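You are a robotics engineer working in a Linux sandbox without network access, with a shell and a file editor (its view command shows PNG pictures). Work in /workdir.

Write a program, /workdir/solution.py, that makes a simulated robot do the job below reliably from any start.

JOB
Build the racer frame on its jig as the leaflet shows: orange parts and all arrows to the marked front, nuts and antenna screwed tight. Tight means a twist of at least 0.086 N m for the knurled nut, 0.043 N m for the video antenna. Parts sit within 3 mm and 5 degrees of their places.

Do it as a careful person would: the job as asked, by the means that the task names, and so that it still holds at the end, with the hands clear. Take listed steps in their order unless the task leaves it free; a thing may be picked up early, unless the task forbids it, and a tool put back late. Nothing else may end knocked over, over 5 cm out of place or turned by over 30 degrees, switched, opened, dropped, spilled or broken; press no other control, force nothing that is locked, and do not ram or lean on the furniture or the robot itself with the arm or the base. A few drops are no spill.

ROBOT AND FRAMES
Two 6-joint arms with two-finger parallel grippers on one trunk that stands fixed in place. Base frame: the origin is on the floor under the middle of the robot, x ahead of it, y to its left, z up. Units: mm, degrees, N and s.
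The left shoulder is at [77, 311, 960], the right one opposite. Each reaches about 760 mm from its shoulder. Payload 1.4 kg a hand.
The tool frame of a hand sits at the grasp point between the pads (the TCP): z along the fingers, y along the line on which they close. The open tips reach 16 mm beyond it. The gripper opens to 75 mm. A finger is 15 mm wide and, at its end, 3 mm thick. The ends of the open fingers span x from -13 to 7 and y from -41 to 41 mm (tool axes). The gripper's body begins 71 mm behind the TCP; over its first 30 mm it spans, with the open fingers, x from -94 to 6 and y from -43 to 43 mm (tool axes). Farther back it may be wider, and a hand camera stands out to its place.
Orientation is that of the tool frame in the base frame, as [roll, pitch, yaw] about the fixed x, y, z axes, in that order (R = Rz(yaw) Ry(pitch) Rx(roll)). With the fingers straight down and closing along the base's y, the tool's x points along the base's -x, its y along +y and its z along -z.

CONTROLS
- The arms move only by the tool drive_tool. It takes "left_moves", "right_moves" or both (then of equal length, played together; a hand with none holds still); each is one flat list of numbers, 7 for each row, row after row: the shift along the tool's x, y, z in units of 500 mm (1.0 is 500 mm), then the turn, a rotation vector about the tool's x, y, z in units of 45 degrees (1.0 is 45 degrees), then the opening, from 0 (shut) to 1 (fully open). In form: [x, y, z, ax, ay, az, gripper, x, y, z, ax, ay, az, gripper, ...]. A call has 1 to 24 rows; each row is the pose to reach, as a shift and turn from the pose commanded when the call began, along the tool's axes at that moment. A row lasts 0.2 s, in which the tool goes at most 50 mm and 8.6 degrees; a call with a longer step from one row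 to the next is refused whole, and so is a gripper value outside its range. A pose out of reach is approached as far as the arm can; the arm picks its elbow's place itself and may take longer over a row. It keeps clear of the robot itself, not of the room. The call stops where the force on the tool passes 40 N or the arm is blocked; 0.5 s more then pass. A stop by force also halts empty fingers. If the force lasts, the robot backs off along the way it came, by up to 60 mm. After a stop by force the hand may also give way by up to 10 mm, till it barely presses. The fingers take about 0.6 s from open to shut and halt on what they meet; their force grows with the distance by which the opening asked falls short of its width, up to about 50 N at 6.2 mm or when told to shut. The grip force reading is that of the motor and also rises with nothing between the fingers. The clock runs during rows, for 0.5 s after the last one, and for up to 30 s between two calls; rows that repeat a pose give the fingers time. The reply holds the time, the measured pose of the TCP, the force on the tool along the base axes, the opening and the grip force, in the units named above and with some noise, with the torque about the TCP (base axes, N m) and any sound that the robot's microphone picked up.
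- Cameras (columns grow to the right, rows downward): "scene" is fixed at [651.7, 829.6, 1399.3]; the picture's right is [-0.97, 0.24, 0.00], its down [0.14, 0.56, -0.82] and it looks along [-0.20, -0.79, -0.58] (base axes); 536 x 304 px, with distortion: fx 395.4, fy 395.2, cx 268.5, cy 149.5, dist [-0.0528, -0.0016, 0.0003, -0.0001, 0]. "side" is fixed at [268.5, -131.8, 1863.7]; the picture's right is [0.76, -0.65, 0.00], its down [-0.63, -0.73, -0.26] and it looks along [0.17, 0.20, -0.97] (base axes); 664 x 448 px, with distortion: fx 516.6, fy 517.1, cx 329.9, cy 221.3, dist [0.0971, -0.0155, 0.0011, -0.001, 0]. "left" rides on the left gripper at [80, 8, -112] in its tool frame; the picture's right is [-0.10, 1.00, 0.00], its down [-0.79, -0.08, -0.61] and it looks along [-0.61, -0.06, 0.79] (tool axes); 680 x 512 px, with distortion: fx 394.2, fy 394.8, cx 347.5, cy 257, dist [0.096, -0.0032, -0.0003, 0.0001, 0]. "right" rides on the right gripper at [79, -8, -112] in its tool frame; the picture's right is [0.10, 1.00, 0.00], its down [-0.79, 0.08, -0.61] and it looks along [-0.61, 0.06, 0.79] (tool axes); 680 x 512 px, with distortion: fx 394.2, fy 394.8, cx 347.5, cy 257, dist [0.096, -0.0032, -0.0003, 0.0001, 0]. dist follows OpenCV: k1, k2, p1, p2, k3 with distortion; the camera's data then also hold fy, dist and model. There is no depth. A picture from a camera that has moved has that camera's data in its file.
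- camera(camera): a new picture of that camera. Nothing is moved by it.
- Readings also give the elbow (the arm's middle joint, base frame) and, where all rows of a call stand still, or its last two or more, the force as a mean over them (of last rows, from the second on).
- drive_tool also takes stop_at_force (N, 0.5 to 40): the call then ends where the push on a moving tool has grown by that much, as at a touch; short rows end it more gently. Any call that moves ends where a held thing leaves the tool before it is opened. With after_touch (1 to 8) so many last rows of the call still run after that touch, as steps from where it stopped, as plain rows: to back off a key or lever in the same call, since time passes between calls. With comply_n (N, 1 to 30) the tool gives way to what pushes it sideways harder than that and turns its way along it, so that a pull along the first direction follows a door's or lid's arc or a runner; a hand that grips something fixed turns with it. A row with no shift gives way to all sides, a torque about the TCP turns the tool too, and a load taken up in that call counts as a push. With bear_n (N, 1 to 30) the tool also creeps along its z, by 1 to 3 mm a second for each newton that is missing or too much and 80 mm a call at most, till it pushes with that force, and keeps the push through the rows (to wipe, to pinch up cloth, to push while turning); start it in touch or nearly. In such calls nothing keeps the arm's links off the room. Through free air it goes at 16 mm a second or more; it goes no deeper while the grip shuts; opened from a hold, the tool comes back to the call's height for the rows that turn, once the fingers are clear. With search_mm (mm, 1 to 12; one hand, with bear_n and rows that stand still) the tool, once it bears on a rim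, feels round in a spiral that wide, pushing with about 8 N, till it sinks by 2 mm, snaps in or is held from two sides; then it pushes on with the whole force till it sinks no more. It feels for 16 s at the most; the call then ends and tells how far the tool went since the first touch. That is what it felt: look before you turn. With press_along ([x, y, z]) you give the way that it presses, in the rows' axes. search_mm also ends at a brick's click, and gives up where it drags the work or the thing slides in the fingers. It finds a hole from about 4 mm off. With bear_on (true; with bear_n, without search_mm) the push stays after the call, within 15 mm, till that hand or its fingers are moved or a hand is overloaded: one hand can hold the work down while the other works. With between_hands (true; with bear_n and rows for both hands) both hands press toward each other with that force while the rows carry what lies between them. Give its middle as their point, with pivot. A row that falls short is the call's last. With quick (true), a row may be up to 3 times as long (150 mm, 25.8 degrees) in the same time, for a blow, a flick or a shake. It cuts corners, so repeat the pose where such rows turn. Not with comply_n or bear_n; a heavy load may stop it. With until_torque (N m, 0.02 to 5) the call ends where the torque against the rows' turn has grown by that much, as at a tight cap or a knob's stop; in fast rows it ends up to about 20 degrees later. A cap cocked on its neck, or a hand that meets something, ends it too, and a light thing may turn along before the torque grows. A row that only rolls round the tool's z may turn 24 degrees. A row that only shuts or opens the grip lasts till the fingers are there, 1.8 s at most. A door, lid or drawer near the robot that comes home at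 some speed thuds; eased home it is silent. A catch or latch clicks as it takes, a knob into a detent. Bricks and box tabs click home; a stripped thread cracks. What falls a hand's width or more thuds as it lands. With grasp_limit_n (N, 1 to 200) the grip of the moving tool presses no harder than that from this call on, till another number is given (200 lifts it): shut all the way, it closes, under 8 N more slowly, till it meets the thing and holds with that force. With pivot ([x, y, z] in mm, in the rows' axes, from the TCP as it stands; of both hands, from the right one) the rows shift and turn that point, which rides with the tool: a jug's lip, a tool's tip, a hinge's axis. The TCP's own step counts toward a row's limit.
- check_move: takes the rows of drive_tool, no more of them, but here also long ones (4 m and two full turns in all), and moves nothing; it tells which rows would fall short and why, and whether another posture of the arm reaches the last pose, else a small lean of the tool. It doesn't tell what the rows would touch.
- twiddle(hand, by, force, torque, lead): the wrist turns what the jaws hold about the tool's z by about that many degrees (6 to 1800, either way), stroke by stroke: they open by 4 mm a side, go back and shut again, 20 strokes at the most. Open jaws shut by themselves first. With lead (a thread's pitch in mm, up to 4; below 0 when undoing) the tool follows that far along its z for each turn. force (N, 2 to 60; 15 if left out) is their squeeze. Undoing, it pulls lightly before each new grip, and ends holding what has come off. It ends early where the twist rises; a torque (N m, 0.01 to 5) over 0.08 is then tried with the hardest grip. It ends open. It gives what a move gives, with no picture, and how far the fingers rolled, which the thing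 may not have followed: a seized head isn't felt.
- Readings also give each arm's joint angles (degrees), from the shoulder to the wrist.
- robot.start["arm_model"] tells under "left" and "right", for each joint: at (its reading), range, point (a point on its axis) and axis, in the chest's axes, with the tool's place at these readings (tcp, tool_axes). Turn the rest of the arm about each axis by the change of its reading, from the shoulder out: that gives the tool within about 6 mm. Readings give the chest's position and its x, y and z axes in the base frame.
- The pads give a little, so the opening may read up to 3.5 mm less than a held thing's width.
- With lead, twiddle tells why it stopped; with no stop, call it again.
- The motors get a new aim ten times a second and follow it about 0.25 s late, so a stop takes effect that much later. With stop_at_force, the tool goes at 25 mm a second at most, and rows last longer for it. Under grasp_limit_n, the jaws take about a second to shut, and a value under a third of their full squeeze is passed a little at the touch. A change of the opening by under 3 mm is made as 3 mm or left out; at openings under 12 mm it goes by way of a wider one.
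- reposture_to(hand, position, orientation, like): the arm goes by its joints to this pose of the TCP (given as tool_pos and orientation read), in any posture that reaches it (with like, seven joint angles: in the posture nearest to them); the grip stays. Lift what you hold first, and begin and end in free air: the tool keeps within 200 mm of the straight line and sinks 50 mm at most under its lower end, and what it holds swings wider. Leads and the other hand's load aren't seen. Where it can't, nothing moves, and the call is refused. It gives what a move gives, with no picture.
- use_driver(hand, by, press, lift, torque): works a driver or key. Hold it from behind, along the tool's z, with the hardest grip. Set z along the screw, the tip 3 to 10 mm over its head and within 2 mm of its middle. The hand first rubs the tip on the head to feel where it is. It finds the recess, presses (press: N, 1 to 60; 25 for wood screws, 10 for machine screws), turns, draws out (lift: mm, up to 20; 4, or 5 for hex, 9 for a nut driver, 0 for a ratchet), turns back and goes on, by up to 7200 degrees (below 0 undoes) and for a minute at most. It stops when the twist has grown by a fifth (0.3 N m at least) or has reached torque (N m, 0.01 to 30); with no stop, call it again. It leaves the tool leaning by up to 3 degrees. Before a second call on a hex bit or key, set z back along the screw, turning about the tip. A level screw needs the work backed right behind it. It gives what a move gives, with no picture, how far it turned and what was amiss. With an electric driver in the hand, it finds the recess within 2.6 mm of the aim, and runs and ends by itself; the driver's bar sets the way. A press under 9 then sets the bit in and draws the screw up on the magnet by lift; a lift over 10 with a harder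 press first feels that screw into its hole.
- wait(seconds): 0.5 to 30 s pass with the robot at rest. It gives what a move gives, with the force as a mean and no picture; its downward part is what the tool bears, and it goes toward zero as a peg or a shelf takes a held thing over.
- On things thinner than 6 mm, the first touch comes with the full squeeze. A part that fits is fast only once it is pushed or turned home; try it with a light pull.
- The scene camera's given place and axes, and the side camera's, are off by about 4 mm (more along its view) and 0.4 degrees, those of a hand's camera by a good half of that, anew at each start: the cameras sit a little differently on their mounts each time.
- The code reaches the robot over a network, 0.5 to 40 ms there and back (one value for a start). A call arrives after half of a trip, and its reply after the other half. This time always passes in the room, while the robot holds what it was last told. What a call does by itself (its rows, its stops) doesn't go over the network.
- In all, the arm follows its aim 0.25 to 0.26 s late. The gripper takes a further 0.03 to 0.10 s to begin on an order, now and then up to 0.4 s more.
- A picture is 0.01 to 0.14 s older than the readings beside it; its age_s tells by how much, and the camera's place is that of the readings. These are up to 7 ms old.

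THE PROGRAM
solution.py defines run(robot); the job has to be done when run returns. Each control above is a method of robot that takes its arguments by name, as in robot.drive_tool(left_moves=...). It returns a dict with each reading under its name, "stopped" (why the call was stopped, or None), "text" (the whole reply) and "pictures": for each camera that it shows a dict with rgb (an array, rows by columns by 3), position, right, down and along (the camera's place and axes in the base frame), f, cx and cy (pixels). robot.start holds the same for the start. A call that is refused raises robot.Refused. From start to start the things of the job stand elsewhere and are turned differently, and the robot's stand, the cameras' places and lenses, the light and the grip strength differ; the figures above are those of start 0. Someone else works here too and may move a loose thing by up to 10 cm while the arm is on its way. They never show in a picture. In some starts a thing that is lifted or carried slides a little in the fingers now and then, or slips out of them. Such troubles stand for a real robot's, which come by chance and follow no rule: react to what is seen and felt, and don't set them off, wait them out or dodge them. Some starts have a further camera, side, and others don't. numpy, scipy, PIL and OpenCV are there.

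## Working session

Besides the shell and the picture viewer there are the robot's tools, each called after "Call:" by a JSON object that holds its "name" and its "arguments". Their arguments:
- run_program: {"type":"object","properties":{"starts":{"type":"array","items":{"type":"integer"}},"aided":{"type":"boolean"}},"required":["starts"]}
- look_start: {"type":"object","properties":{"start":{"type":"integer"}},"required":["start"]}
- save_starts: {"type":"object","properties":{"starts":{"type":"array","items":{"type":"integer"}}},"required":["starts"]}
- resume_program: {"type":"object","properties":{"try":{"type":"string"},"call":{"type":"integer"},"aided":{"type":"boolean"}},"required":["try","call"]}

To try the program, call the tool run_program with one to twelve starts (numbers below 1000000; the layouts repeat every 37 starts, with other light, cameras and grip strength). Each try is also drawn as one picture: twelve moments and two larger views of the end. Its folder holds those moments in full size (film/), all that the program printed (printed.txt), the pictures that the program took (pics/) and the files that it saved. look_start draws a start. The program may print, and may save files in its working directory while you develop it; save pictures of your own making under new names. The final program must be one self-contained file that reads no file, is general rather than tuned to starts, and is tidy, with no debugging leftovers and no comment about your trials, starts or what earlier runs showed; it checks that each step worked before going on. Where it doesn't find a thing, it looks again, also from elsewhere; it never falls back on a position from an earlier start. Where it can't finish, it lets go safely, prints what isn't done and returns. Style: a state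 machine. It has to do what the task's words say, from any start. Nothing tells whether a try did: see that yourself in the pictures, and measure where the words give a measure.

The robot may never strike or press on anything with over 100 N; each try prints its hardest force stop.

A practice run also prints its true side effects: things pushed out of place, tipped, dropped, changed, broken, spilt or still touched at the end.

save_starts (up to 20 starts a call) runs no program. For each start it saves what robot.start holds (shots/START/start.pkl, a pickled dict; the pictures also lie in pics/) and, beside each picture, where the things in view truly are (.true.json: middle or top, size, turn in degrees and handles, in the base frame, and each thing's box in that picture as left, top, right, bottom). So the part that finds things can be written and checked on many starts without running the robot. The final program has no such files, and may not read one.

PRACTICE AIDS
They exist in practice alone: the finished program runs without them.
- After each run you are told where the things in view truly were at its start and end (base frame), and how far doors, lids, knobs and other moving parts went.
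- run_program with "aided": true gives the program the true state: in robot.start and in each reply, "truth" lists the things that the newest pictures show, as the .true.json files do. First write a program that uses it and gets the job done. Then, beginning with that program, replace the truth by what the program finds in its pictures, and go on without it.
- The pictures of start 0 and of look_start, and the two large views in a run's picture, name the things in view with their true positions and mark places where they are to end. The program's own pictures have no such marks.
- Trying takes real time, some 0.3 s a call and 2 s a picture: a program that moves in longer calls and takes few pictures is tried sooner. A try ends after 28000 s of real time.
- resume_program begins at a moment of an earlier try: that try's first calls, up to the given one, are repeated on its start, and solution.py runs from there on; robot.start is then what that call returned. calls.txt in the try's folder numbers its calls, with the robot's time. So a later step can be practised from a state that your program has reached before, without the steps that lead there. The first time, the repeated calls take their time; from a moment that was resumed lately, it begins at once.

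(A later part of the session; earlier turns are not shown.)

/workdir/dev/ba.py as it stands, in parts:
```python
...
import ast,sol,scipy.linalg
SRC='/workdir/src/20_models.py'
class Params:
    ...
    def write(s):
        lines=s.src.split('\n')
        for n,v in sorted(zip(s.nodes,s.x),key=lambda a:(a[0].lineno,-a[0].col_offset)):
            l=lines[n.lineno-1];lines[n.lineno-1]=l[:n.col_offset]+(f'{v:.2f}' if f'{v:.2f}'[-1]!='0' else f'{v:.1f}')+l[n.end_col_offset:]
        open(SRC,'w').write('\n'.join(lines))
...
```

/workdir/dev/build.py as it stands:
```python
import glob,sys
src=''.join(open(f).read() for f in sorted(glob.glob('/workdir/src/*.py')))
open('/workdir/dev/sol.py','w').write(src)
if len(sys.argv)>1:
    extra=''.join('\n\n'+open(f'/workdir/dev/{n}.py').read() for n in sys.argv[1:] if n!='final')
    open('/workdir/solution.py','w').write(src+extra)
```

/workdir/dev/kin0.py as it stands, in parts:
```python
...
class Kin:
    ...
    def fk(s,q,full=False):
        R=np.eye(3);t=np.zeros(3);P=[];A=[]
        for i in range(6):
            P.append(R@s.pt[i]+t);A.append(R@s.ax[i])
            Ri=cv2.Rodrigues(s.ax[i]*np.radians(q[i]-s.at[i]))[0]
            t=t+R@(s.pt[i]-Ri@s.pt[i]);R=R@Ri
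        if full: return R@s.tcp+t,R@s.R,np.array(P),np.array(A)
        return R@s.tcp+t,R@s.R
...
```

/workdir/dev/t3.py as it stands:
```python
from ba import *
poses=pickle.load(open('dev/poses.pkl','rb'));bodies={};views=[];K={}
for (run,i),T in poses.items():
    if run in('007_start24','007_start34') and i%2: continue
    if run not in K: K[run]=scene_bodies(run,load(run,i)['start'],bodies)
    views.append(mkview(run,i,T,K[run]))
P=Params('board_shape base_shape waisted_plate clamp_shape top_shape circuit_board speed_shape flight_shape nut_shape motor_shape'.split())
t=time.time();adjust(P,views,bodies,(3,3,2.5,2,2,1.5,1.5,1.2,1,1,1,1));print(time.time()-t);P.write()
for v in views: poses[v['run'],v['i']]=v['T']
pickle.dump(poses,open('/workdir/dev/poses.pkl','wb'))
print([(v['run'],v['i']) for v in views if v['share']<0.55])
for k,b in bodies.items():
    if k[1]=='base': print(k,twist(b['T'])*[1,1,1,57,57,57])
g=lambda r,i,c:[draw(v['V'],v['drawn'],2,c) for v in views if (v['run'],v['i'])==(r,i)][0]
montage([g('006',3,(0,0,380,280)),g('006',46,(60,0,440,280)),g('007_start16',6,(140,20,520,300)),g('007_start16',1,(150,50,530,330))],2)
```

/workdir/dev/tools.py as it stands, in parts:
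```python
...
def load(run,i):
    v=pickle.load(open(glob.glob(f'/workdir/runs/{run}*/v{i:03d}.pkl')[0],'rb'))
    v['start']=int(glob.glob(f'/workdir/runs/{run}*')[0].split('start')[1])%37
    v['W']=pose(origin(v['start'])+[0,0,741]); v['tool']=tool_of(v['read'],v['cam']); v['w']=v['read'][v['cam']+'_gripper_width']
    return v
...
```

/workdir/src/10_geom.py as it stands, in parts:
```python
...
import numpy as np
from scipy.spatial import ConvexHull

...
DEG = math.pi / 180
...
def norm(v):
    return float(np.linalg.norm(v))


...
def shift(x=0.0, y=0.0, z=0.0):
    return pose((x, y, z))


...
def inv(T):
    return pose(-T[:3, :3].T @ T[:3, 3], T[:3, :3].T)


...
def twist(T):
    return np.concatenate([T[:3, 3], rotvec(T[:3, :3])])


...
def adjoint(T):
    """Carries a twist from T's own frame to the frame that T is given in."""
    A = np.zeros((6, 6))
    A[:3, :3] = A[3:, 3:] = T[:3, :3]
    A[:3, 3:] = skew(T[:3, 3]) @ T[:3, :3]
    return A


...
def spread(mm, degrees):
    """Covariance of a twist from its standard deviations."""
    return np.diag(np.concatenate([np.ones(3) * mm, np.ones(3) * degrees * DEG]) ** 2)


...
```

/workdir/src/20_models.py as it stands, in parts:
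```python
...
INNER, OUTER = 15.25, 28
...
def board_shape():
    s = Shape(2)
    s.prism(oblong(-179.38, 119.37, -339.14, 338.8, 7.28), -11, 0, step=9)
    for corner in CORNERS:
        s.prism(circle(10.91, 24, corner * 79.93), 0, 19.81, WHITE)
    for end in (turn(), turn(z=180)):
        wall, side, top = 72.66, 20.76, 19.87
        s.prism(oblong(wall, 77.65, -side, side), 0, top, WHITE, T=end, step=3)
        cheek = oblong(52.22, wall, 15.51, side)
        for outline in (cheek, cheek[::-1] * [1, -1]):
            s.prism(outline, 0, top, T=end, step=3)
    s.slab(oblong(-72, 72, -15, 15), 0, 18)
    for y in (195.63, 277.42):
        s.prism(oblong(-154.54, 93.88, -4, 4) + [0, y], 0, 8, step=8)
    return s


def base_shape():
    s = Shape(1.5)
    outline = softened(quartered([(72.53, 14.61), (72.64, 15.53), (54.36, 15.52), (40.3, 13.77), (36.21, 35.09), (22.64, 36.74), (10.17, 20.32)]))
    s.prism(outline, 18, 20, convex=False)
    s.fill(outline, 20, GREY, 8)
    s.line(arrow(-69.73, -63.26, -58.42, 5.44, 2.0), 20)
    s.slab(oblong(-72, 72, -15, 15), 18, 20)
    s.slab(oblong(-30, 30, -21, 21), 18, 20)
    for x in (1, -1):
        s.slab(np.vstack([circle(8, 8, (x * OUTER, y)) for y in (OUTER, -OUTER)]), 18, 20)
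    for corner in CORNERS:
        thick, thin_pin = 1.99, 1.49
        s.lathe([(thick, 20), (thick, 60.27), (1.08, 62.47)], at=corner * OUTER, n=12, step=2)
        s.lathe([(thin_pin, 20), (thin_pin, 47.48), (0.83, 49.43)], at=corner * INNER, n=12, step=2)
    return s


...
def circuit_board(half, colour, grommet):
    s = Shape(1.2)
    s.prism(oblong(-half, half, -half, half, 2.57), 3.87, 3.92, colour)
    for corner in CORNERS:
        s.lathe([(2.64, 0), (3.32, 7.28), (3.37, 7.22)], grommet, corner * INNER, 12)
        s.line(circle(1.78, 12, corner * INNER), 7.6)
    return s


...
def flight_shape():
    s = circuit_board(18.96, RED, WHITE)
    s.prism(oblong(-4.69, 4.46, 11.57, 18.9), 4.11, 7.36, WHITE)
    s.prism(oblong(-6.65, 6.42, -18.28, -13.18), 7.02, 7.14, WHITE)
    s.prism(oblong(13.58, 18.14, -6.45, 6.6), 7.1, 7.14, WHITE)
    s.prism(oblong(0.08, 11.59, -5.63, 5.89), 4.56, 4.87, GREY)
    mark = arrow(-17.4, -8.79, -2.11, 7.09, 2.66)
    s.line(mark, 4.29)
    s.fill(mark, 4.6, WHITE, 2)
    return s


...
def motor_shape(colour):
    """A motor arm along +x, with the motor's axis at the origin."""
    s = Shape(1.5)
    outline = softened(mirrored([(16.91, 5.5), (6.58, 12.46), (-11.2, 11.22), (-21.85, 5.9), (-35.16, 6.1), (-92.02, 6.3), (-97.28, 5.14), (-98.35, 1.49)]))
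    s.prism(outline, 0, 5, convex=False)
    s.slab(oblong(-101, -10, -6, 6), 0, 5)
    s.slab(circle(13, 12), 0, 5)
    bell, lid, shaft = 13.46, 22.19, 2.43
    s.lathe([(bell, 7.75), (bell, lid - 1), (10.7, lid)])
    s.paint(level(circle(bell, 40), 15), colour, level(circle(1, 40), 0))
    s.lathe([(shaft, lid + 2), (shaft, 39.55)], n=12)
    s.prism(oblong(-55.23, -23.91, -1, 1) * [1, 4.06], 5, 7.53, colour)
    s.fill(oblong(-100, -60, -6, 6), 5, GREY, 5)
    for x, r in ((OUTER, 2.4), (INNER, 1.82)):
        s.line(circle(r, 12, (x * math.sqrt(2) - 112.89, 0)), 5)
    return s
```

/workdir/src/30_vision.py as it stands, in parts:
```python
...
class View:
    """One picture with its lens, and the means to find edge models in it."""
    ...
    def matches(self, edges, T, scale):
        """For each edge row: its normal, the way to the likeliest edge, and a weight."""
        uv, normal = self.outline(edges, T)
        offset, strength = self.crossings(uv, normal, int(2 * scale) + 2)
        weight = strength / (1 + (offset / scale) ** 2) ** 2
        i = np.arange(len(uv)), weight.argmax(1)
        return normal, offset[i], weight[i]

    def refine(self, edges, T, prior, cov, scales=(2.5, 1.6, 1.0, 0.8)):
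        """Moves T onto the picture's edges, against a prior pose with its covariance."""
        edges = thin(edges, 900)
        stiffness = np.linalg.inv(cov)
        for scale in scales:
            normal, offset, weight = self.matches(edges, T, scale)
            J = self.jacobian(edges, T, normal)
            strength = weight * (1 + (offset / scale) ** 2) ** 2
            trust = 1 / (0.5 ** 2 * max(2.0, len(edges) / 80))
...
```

View /workdir/view/m.png

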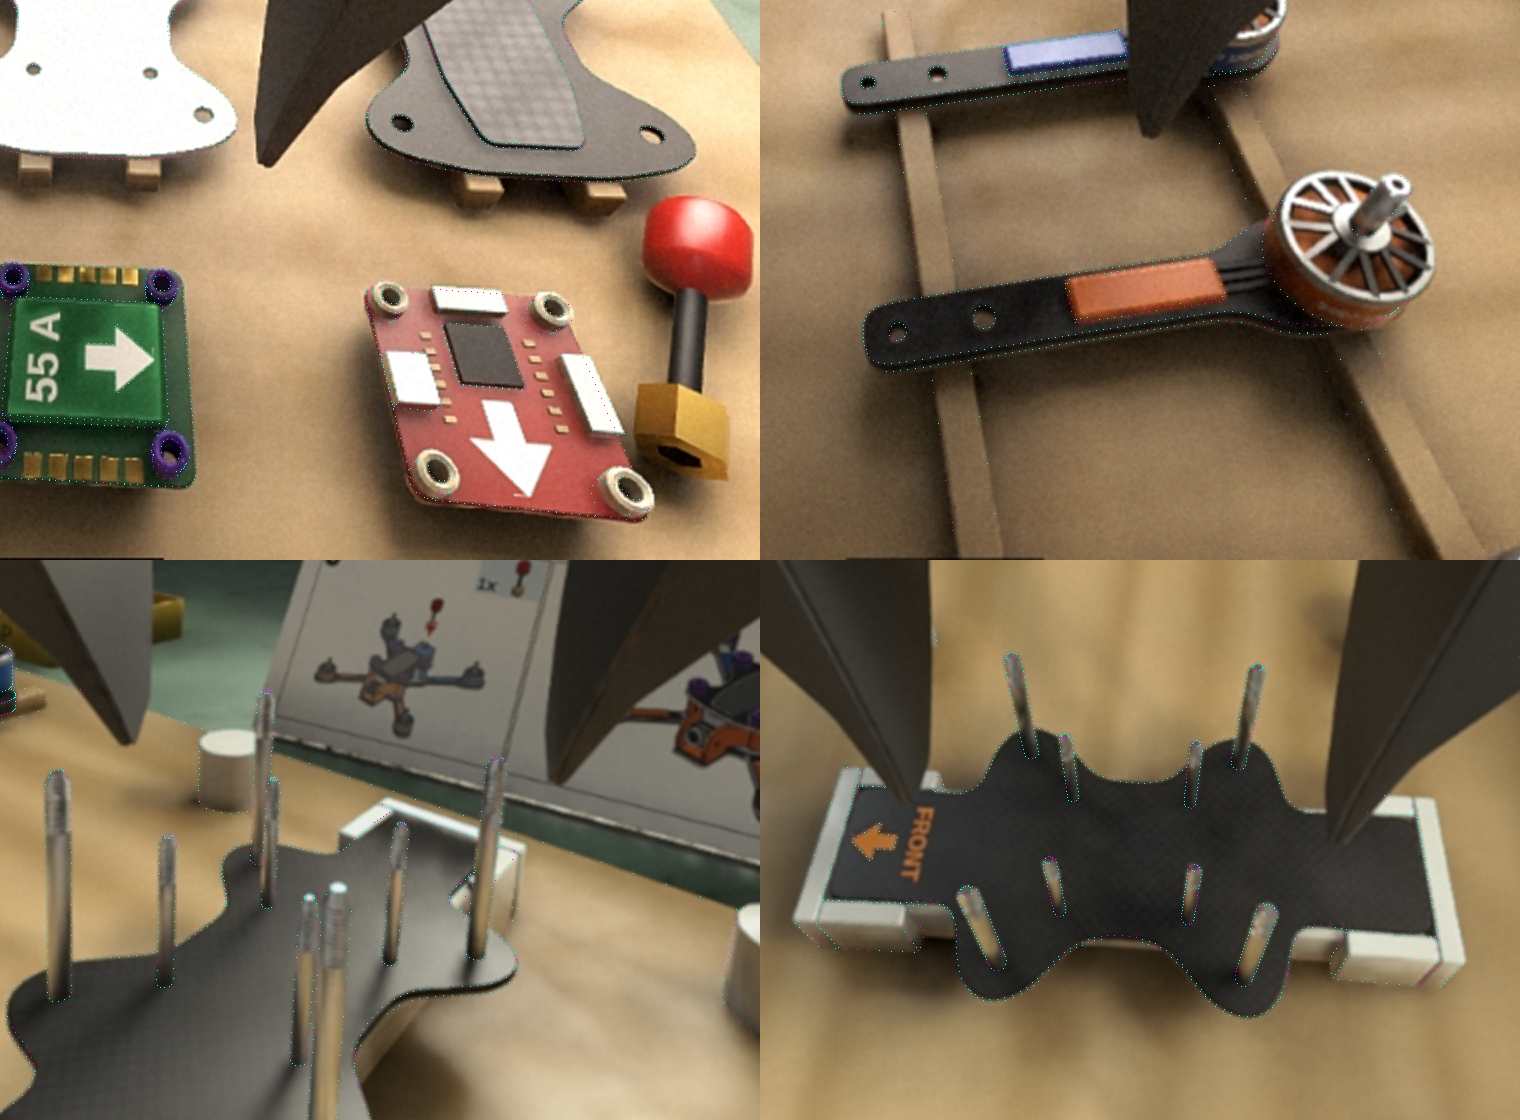

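```bash
cd /workdir; python3 - <<'E'
s=open('src/30_vision.py').read()
s=s.replace('''        i = np.arange(len(uv)), weight.argmax(1)
        return normal, offset[i], weight[i]
''','''        i = np.arange(len(uv)), weight.argmax(1)
        offset, weight = offset[i], weight[i]
        if scale < 2 and len(uv) > 4:
            found = uv + offset[:, None] * normal
            rivals = cKDTree(uv).query(found, 4)[1]
            gaps = np.abs(((found[:, None] - uv[rivals]) * normal[rivals]).sum(2))
            parallel = np.abs((normal[rivals] * normal[:, None]).sum(2)) > 0.97
            close = np.linalg.norm(found[:, None] - uv[rivals], axis=2) < 4
            weight = weight * ~(parallel & close & (gaps < np.abs(offset)[:, None] - 0.4)).any(1)
        return normal, offset, weight
''')
open('src/30_vision.py','w').write(s)
s=open('src/10_geom.py').read()
s=s.replace('import ConvexHull','import ConvexHull, cKDTree')
open('src/10_geom.py','w').write(s)
import re
s=open('src/20_models.py').read()
s=s.replace('corner * 79.93','corner * 80').replace('x * math.sqrt(2) - 112.89','(x - 80) * math.sqrt(2)')
s=s.replace('3.87, 3.92, colour','2.8, 4.4, colour').replace('[(2.64, 0), (3.32, 7.28), (3.37, 7.22)]','[(3.3, 0), (3.3, 7.3)]').replace('corner * INNER), 7.6)','corner * INNER), 7.55)')
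s=s.replace('7.02, 7.14','4.4, 7.14').replace('7.1, 7.14','4.4, 7.14').replace('4.56, 4.87','4.4, 5.2')
s=s.replace('(72.53, 14.61), (72.64, 15.53), (54.36, 15.52), (40.3, 13.77)','(72.3, 11.5), (72.0, 15.3), (66, 15.3), (50, 15.3), (40.3, 14.5)')
open('src/20_models.py','w').write(s)
E
python3 dev/build.py; python3 dev/t3.py >/dev/null; python3 dev/build.py
cat > dev/t4.py <<'E'
from tools import *
from kin0 import Kin
poses=pickle.load(open('dev/poses.pkl','rb'))
def feats(K,q,Tt,M):
    p,R,P,A=K.fk(q,True)
    # twist of tool frame (own frame) per unit
    J=np.vstack([R.T@np.cross(A,p-P).T,R.T@A.T])
    coms=[((P[1]+P[2])/2,1.2,1),((P[2]+P[3])/2,1.0,2),((P[3]+P[4])/2,.4,3),(P[5],.4,4),(p+R@[-40,0,-90],.7,5)]
    tau=np.array([sum(np.cross(c-P[i],[0,0,-9.81*m])@A[i] for c,m,k in coms if k>=i)/1000 for i in range(6)])
    return J,tau
allr={}
for run in ('007_start16','007_start34','007_start27','007_start24','006'):
  for h in('left','right'):
    vs=[load(r,i)|{'T':T} for (r,i),T in poses.items() if r==run and not(run in('007_start24','007_start34') and i%2)];vs=[v for v in vs if v['cam']==h]
    if len(vs)<7: continue
    K=Kin(pickle.load(open(f"shots/{vs[0]['start']}/start.pkl",'rb')),h)
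    rows=[];Y=[];mounts=[];fke=[]
    for v in vs:
        G=View(v['pic']).given;M=inv(v['tool'])@G;mounts.append(twist(M))
        q=np.array(v['read'][h+'_joint angles'])[K.idx];fke.append(np.abs(K.fk(q)[0]-v['tool'][:3,3]).max())
        true=v['W']@inv(v['T'])@inv(M);y=twist(inv(G@inv(M))@true)
        J,tau=feats(K,q,v['tool'],M)
        rows.append(dict(off=J*DEG,flex=J*tau*DEG,sign=J*np.tanh(tau/0.1)*DEG,cam=adjoint(M)@np.sqrt(spread(2.5,.25)),base=adjoint(inv(v['tool'])@shift(60,300 if h=='left' else -300,920))@np.sqrt(spread(1,.3)),gain=J*(q-K.at)*DEG*0.01));Y.append(y)
    W=np.array([1,1,1,1/DEG/.3,1/DEG/.3,1/DEG/.3])/.4
    print(run,h,len(vs),'fk err',max(fke).round(1),'mount sd',np.std(mounts,0)[:3])
    for use in(['off','cam'],['off','cam','flex'],['off','cam','flex','base'],['off','cam','flex','sign'],['off','cam','flex','gain']):
        sc={'off':2,'flex':.5,'sign':.4,'cam':1,'base':1,'gain':1}
        X=np.array([np.hstack([r[u]*sc[u] for u in use])*W[:,None] for r in rows]);y=np.array(Y)*W
        def sol_(X,y): X=X.reshape(-1,X.shape[-1]);return np.linalg.solve(X.T@X+np.eye(X.shape[1]),X.T@y.ravel())
        th=sol_(X,y);res=(y-X@th)/W
        loo=np.array([(y[i]-X[i]@sol_(np.delete(X,i,0),np.delete(y,i,0)))/W for i in range(len(y))])
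        f=lambda r:np.sqrt([(r[:,:3]**2).mean(),(r[:,3:]**2).mean()/DEG**2])
        print('   ',use[2:],f(res),'loo',f(loo),*(['off',th[:6]*2,'cam',th[6:9]*2.5,'flex',th[12:18]*.5] if use[2:]==['flex'] else []))
E
python3 dev/t4.py
```

```text
007_start16 left 8 fk err 0.6 mount sd [0.6  0.47 0.21]
    [] [0.78 0.08] loo [1.18 0.1 ]
    ['flex'] [0.66 0.09] loo [1.11 0.11] off [ 0.58  1.86 -0.88  1.45  3.76  1.12] cam [-0.91  0.99  0.78] flex [ 0.   -0.07 -0.09  0.32 -0.12 -0.  ]
    ['flex', 'base'] [0.54 0.08] loo [0.98 0.09]
    ['flex', 'sign'] [0.66 0.09] loo [1.17 0.13]
    ['flex', 'gain'] [0.62 0.09] loo [1.12 0.13]
007_start16 right 11 fk err 0.6 mount sd [0.24 0.17 0.31]
    [] [0.81 0.16] loo [1.02 0.18]
    ['flex'] [0.7  0.15] loo [0.93 0.18] off [-0.12  1.1  -0.53  1.07  1.8   1.2 ] cam [0.09 4.31 1.59] flex [ 0.   -0.03 -0.01  0.34 -0.6   0.  ]
    ['flex', 'base'] [0.45 0.08] loo [0.64 0.11]
    ['flex', 'sign'] [0.63 0.14] loo [0.84 0.17]
    ['flex', 'gain'] [0.64 0.12] loo [0.91 0.15]
007_start27 left 11 fk err 0.8 mount sd [0.43 0.42 0.37]
    [] [3.28 0.59] loo [4.19 0.82]
    ['flex'] [3.16 0.57] loo [5.13 0.9 ] off [-1.79  0.76 -5.16  4.21 -0.95 -1.45] cam [-1.16  0.59  4.19] flex [0.   0.2  0.33 0.68 0.28 0.01]
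    ['flex', 'base'] [2.87 0.55] loo [5.06 0.87]
    ['flex', 'sign'] [2.86 0.44] loo [5.27 0.92]
    ['flex', 'gain'] [2.78 0.45] loo [5.11 0.89]
007_start27 right 8 fk err 0.7 mount sd [0.13 0.18 0.08]
    [] [0.64 0.11] loo [0.91 0.13]
    ['flex'] [0.59 0.11] loo [0.84 0.14] off [ 0.32  0.29  0.66  0.19  1.75 -0.36] cam [-0.09 -1.32  4.21] flex [ 0.   -0.01 -0.13  0.26 -0.4   0.  ]
    ['flex', 'base'] [0.41 0.07] loo [0.68 0.09]
    ['flex', 'sign'] [0.59 0.11] loo [0.85 0.15]
    ['flex', 'gain'] [0.58 0.09] loo [0.93 0.14]
006 left 8 fk err 0.7 mount sd [0.54 0.41 0.13]
    [] [0.56 0.1 ] loo [0.69 0.12]
    ['flex'] [0.5  0.09] loo [0.65 0.12] off [ 0.55 -1.45  1.9  -1.04  0.65 -2.56] cam [ 0.6  -0.34 -3.21] flex [ 0.    0.06 -0.21  0.55 -0.15 -0.  ]
    ['flex', 'base'] [0.49 0.09] loo [0.66 0.12]
    ['flex', 'sign'] [0.49 0.09] loo [0.65 0.12]
    ['flex', 'gain'] [0.47 0.08] loo [0.66 0.12]
006 right 22 fk err 0.8 mount sd [0.25 0.17 0.22]
    [] [1.81 0.36] loo [2.02 0.38]
    ['flex'] [1.75 0.36] loo [2.29 0.42] off [ 0.5  -2.19  1.54 -2.96  1.44  2.94] cam [-0.57 -1.56 -3.47] flex [ 0.   -0.01  0.35  0.05  0.54  0.  ]
    ['flex', 'base'] [1.65 0.31] loo [2.38 0.37]
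    ['flex', 'sign'] [1.71 0.34] loo [2.46 0.47]
    ['flex', 'gain'] [1.31 0.28] loo [2.24 0.43]
```

```bash
cd /workdir; ls; ls dev src runs; wc -l src/* dev/*.py; cat src/10_geom.py
```

```text
dev
pics
runs
shots
solution.py
src
start0
view
dev:
__pycache__
ba.py
base0.py
build.py
kin0.py
lib0.py
mont.py
poses.pkl
rect0.py
sol.py
summ.py
t1.py
t2.py
t3.py
t4.py
tools.py

runs:
003_start3
004_start21
005_start21
006_start21
007_start16
007_start24
007_start27
007_start34
008_start2

src:
10_geom.py
20_models.py
25_colour.py
30_vision.py
  300 src/10_geom.py
  141 src/20_models.py
    4 src/25_colour.py
  211 src/30_vision.py
  103 dev/ba.py
   31 dev/base0.py
    6 dev/build.py
   44 dev/kin0.py
   38 dev/lib0.py
   17 dev/mont.py
   30 dev/rect0.py
  656 dev/sol.py
   22 dev/summ.py
   21 dev/t1.py
   25 dev/t2.py
   15 dev/t3.py
   33 dev/t4.py
   41 dev/tools.py
 1738 total
"""Builds the racer frame on its jig.

Every picture of a hand camera is matched against edge models of the board and the parts.
That gives the true pose of the hand, of the part it holds and of the pins it goes onto.
The world frame is the board's: origin on its top under the middle of the frame, x to the
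frame's tail, z up. Poses are 4x4 matrices, twists are (shift in mm, turn in radians).
"""
import itertools
import math

import cv2
import numpy as np
from scipy.spatial import ConvexHull, cKDTree

cv2.setNumThreads(1)
RNG = np.random.default_rng(0)
DEG = math.pi / 180
UP = np.array([0.0, 0.0, 1.0])


# ---------------------------------------------------------------- poses

def unit(v):
    v = np.asarray(v, float)
    return v / np.maximum(np.linalg.norm(v, axis=-1, keepdims=True), 1e-12)


def norm(v):
    return float(np.linalg.norm(v))


def wrap(degrees):
    return (degrees + 180) % 360 - 180


def rotation(vector):
    return cv2.Rodrigues(np.asarray(vector, float))[0]


def rotvec(R):
    axis = np.array([R[2, 1] - R[1, 2], R[0, 2] - R[2, 0], R[1, 0] - R[0, 1]]) / 2
    sine, cosine = norm(axis), (np.trace(R) - 1) / 2
    if cosine < -0.99:
        return cv2.Rodrigues(np.ascontiguousarray(R))[0].ravel()
    return axis * (math.atan2(sine, cosine) / sine if sine > 1e-9 else 1.0)


def pose(p=(0, 0, 0), R=None):
    T = np.eye(4)
    T[:3, 3] = p
    if R is not None:
        T[:3, :3] = R
    return T


def shift(x=0.0, y=0.0, z=0.0):
    return pose((x, y, z))


def turn(x=0.0, y=0.0, z=0.0):
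    """Turns about the fixed x, y and z axes in that order, in degrees."""
    return pose(R=rotation([0, 0, z * DEG]) @ rotation([0, y * DEG, 0]) @ rotation([x * DEG, 0, 0]))


def inv(T):
    return pose(-T[:3, :3].T @ T[:3, 3], T[:3, :3].T)


def apply(T, points):
    return np.asarray(points) @ T[:3, :3].T + T[:3, 3]


def twist(T):
    return np.concatenate([T[:3, 3], rotvec(T[:3, :3])])


def untwist(v):
    return pose(v[:3], rotation(v[3:]))


def blend(A, B, share):
    return A @ untwist(share * twist(inv(A) @ B))


def skew(v):
    return np.array([[0, -v[2], v[1]], [v[2], 0, -v[0]], [-v[1], v[0], 0]])


def adjoint(T):
    """Carries a twist from T's own frame to the frame that T is given in."""
    A = np.zeros((6, 6))
    A[:3, :3] = A[3:, 3:] = T[:3, :3]
    A[:3, 3:] = skew(T[:3, 3]) @ T[:3, :3]
    return A


def carry(cov, T):
    A = adjoint(T)
    return A @ cov @ A.T


def spread(mm, degrees):
    """Covariance of a twist from its standard deviations."""
    return np.diag(np.concatenate([np.ones(3) * mm, np.ones(3) * degrees * DEG]) ** 2)


def heading(T):
    return math.degrees(math.atan2(T[1, 0], T[0, 0]))


def lean(T):
    return math.degrees(math.acos(np.clip(T[2, 2], -1, 1)))


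def angle_between(A, B):
    return math.degrees(norm(rotvec(A[:3, :3].T @ B[:3, :3])))


# ---------------------------------------------------------------- edge models

def circle(r, n=24, at=(0, 0), phase=0.0):
    a = (np.arange(n) + phase) * 2 * math.pi / n
    return np.stack([at[0] + r * np.cos(a), at[1] + r * np.sin(a)], 1)


def rounded(corners, n=4):
    """Outline through corners (x, y, radius), each rounded off with its radius."""
    corners = np.asarray(corners, float)
    points = []
    for before, here, after in zip(np.roll(corners, 1, 0), corners, np.roll(corners, -1, 0)):
        a, b = unit(before[:2] - here[:2]), unit(after[:2] - here[:2])
        if here[2] == 0:
            points.append(here[:2])
            continue
        half = math.acos(np.clip(a @ b, -1, 1)) / 2
        centre = here[:2] + unit(a + b) * here[2] / math.sin(half)
        ends = [here[:2] + d * here[2] / math.tan(half) - centre for d in (a, b)]
        first = math.atan2(ends[0][1], ends[0][0])
        sweep = wrap(math.degrees(math.atan2(ends[1][1], ends[1][0]) - first)) * DEG
        for t in first + sweep * np.linspace(0, 1, n + 1):
            points.append(centre + here[2] * np.array([math.cos(t), math.sin(t)]))
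    return np.array(points)


def oblong(x0, x1, y0, y1, r=0.0):
    return rounded([(x1, y0, r), (x1, y1, r), (x0, y1, r), (x0, y0, r)], 3)


def mirrored(half):
    """Completes an outline from its y > 0 half, listed from +x to -x."""
    half = np.array(half, float)
    return np.vstack([half, half[::-1] * [1, -1, 1][:half.shape[1]]])


def quartered(quarter):
    """Completes an outline from its quarter with x, y > 0."""
    return mirrored(quarter + [(-x, *rest) for x, *rest in quarter[::-1]])


def softened(outline):
    """Cuts an outline's corners, twice."""
    for _ in range(2):
        after = np.roll(outline, -1, 0)
        outline = np.stack([0.75 * outline + 0.25 * after, 0.25 * outline + 0.75 * after], 1).reshape(-1, 2)
    return outline


def level(outline, z):
    return np.column_stack([outline, np.full(len(outline), float(z))])


def pieces(length, step):
    return np.maximum(1, np.round(length / step)).astype(int)


class Solid:
    """A convex lump that hides what lies behind it and that the hands must keep out of."""

    def __init__(self, points):
        hull = ConvexHull(points)
        self.points = points[hull.vertices]
        self.planes = np.unique(np.round(hull.equations, 3), axis=0)
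        self.centre = (points.min(0) + points.max(0)) / 2
        self.radius = np.linalg.norm(points - self.centre, axis=1).max()


class Shape:
    """Sampled edges, coloured surface spots and convex solids of one rigid thing.

    An edge row holds its point, its direction, the normals of its two faces and whether
    it shows only in outline. A spot row holds its point, its normal and its colour.
    """

    def __init__(self, step=1.5):
        self.step = step
        self.edges = np.zeros((0, 13))
        self.spots = np.zeros((0, 7))
        self.solids = []

    def _sample(self, a, b, n1, n2, smooth, step):
        count = pieces(np.linalg.norm(b - a, axis=1), step or self.step)
        i = np.repeat(np.arange(len(a)), count)
        t = np.concatenate([(np.arange(c) + 0.5) / c for c in count])[:, None]
        rows = np.column_stack([a[i] + (b - a)[i] * t, unit(b - a)[i], n1[i], n2[i], smooth[i]])
        self.edges = np.vstack([self.edges, rows])

    def loft(self, rings, colour=None, T=np.eye(4), step=None, convex=True):
        """A body through rings of equally many points, counter-clockwise from the last."""
        rings = apply(T, np.array(rings))
        ahead = np.roll(rings, -1, 1)
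        sides = unit(np.cross(ahead[:-1] - rings[1:], ahead[1:] - rings[:-1]))
        caps = unit(np.cross(rings, ahead).sum(1))
        faces = np.concatenate([-caps[0] + 0 * sides[:1], sides, caps[-1] + 0 * sides[:1]])
        groups = ((rings, ahead, faces[:-1], faces[1:]),
                  (rings[:-1], rings[1:], np.roll(sides, 1, 1), sides))
        for group in groups:
            a, b, n1, n2 = (g.reshape(-1, 3) for g in group)
            self._sample(a, b, n1, n2, (n1 * n2).sum(1) > 0.6, step)
        if convex:
            self.lump(rings[:, ::max(1, rings.shape[1] // 12)].reshape(-1, 3))
        if colour is not None:
            self._cover(rings, ahead, sides, caps, colour, convex)

    def _cover(self, rings, ahead, sides, caps, colour, convex):
        a, b, c, d = (g.reshape(-1, 3) for g in (rings[:-1], ahead[:-1], rings[1:], ahead[1:]))
        normals = sides.reshape(-1, 3)
        if convex:
            for ring, after, cap in ((rings[0], ahead[0], -caps[0]), (rings[-1], ahead[-1], caps[-1])):
                middle = ring * 0 + ring.mean(0)
                a, b, c, d = (np.vstack(p) for p in ((a, ring), (b, after), (c, middle), (d, middle)))
                normals = np.vstack([normals, ring * 0 + cap])
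        area = np.linalg.norm(np.cross(d - a, c - b), axis=1) / 2
        count = int(np.clip(area.sum() / 14, 6, 200))
        i = np.searchsorted(np.cumsum(area), (np.arange(count) + 0.5) / count * area.sum())
        u, v = (0.15 + 0.7 * (np.arange(count)[:, None] * k % 1) for k in (0.7549, 0.5698))
        points = (a[i] * (1 - u) + b[i] * u) * (1 - v) + (c[i] * (1 - u) + d[i] * u) * v
        self.paint(points, colour, normals[i])

    def prism(self, outline, z0, z1, colour=None, bevel=0.0, **more):
        rings = [level(outline, z0), level(outline, z1)]
        if bevel:
            small = (outline - outline.mean(0)) * (1 - 2 * bevel / np.ptp(outline, axis=0)) + outline.mean(0)
            rings = [level(small, z0), level(outline, z0 + bevel), level(outline, z1 - bevel), level(small, z1)]
        self.loft(rings, colour, **more)

    def lathe(self, profile, colour=None, at=(0, 0), n=24, **more):
        self.loft([level(circle(r, n, at), z) for r, z in profile], colour, **more)

    def line(self, outline, z, T=np.eye(4), step=None):
        """A closed line on a face that looks along z: a print, a hole's rim."""
        a = apply(T, level(outline, z))
        normal = a * 0 + T[:3, 2]
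        self._sample(a, np.roll(a, -1, 0), normal, normal, np.zeros(len(a)), step)

    def lump(self, points):
        self.solids.append(Solid(np.asarray(points, float)))

    def slab(self, outline, z0, z1):
        self.lump(np.vstack([level(outline, z0), level(outline, z1)]))

    def paint(self, points, colour, normal=UP):
        rows = np.column_stack([points, points * 0 + normal, np.full(len(points), colour)])
        self.spots = np.vstack([self.spots, rows])

    def fill(self, outline, z, colour, step=4.0):
        """Colours the inside of an outline on a level face."""
        lo, hi = outline.min(0), outline.max(0)
        grid = itertools.product(*(np.arange(a + step / 3, b, step) for a, b in zip(lo, hi)))
        contour = outline.astype(np.float32)
        inside = [p for p in grid if cv2.pointPolygonTest(contour, p, True) > step / 5]
        self.paint(level(np.array(inside), z), colour)


def move_edges(edges, T):
    R = T[:3, :3].T
    return np.column_stack([apply(T, edges[:, :3]), edges[:, 3:6] @ R, edges[:, 6:9] @ R,
                            edges[:, 9:12] @ R, edges[:, 12]])


def hidden(points, bodies, margin=-0.3):
    """Which points (camera frame) lie behind a solid of the bodies [(shape, pose), ...]."""
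    out = np.zeros(len(points), bool)
    distance = np.linalg.norm(points, axis=1)
    rays = points / distance[:, None]
    for shape, T in bodies:
        local, eye = apply(inv(T), points), inv(T)[:3, 3]
        centres = apply(T, [s.centre for s in shape.solids])
        along = rays @ centres.T
        radii = np.array([s.radius for s in shape.solids]) + max(margin, 0)
        near = ((centres ** 2).sum(1) - along ** 2 < radii ** 2) & (along - radii < distance[:, None])
        for k in np.flatnonzero(near.any(0)):
            i = np.flatnonzero(near[:, k] & ~out)
            planes = shape.solids[k].planes
            here = local[i] @ planes[:, :3].T + planes[:, 3] - margin
            there = planes[:, :3] @ eye + planes[:, 3] - margin
            t = here / (here - there + 1e-9)
            enter = np.where(here > 0, np.where(there > 0, 2, t), 0).max(1)
            leave = np.where((there > 0) & (here <= 0), t, 1).min(1)
            out[i] = enter < leave
    return out
```

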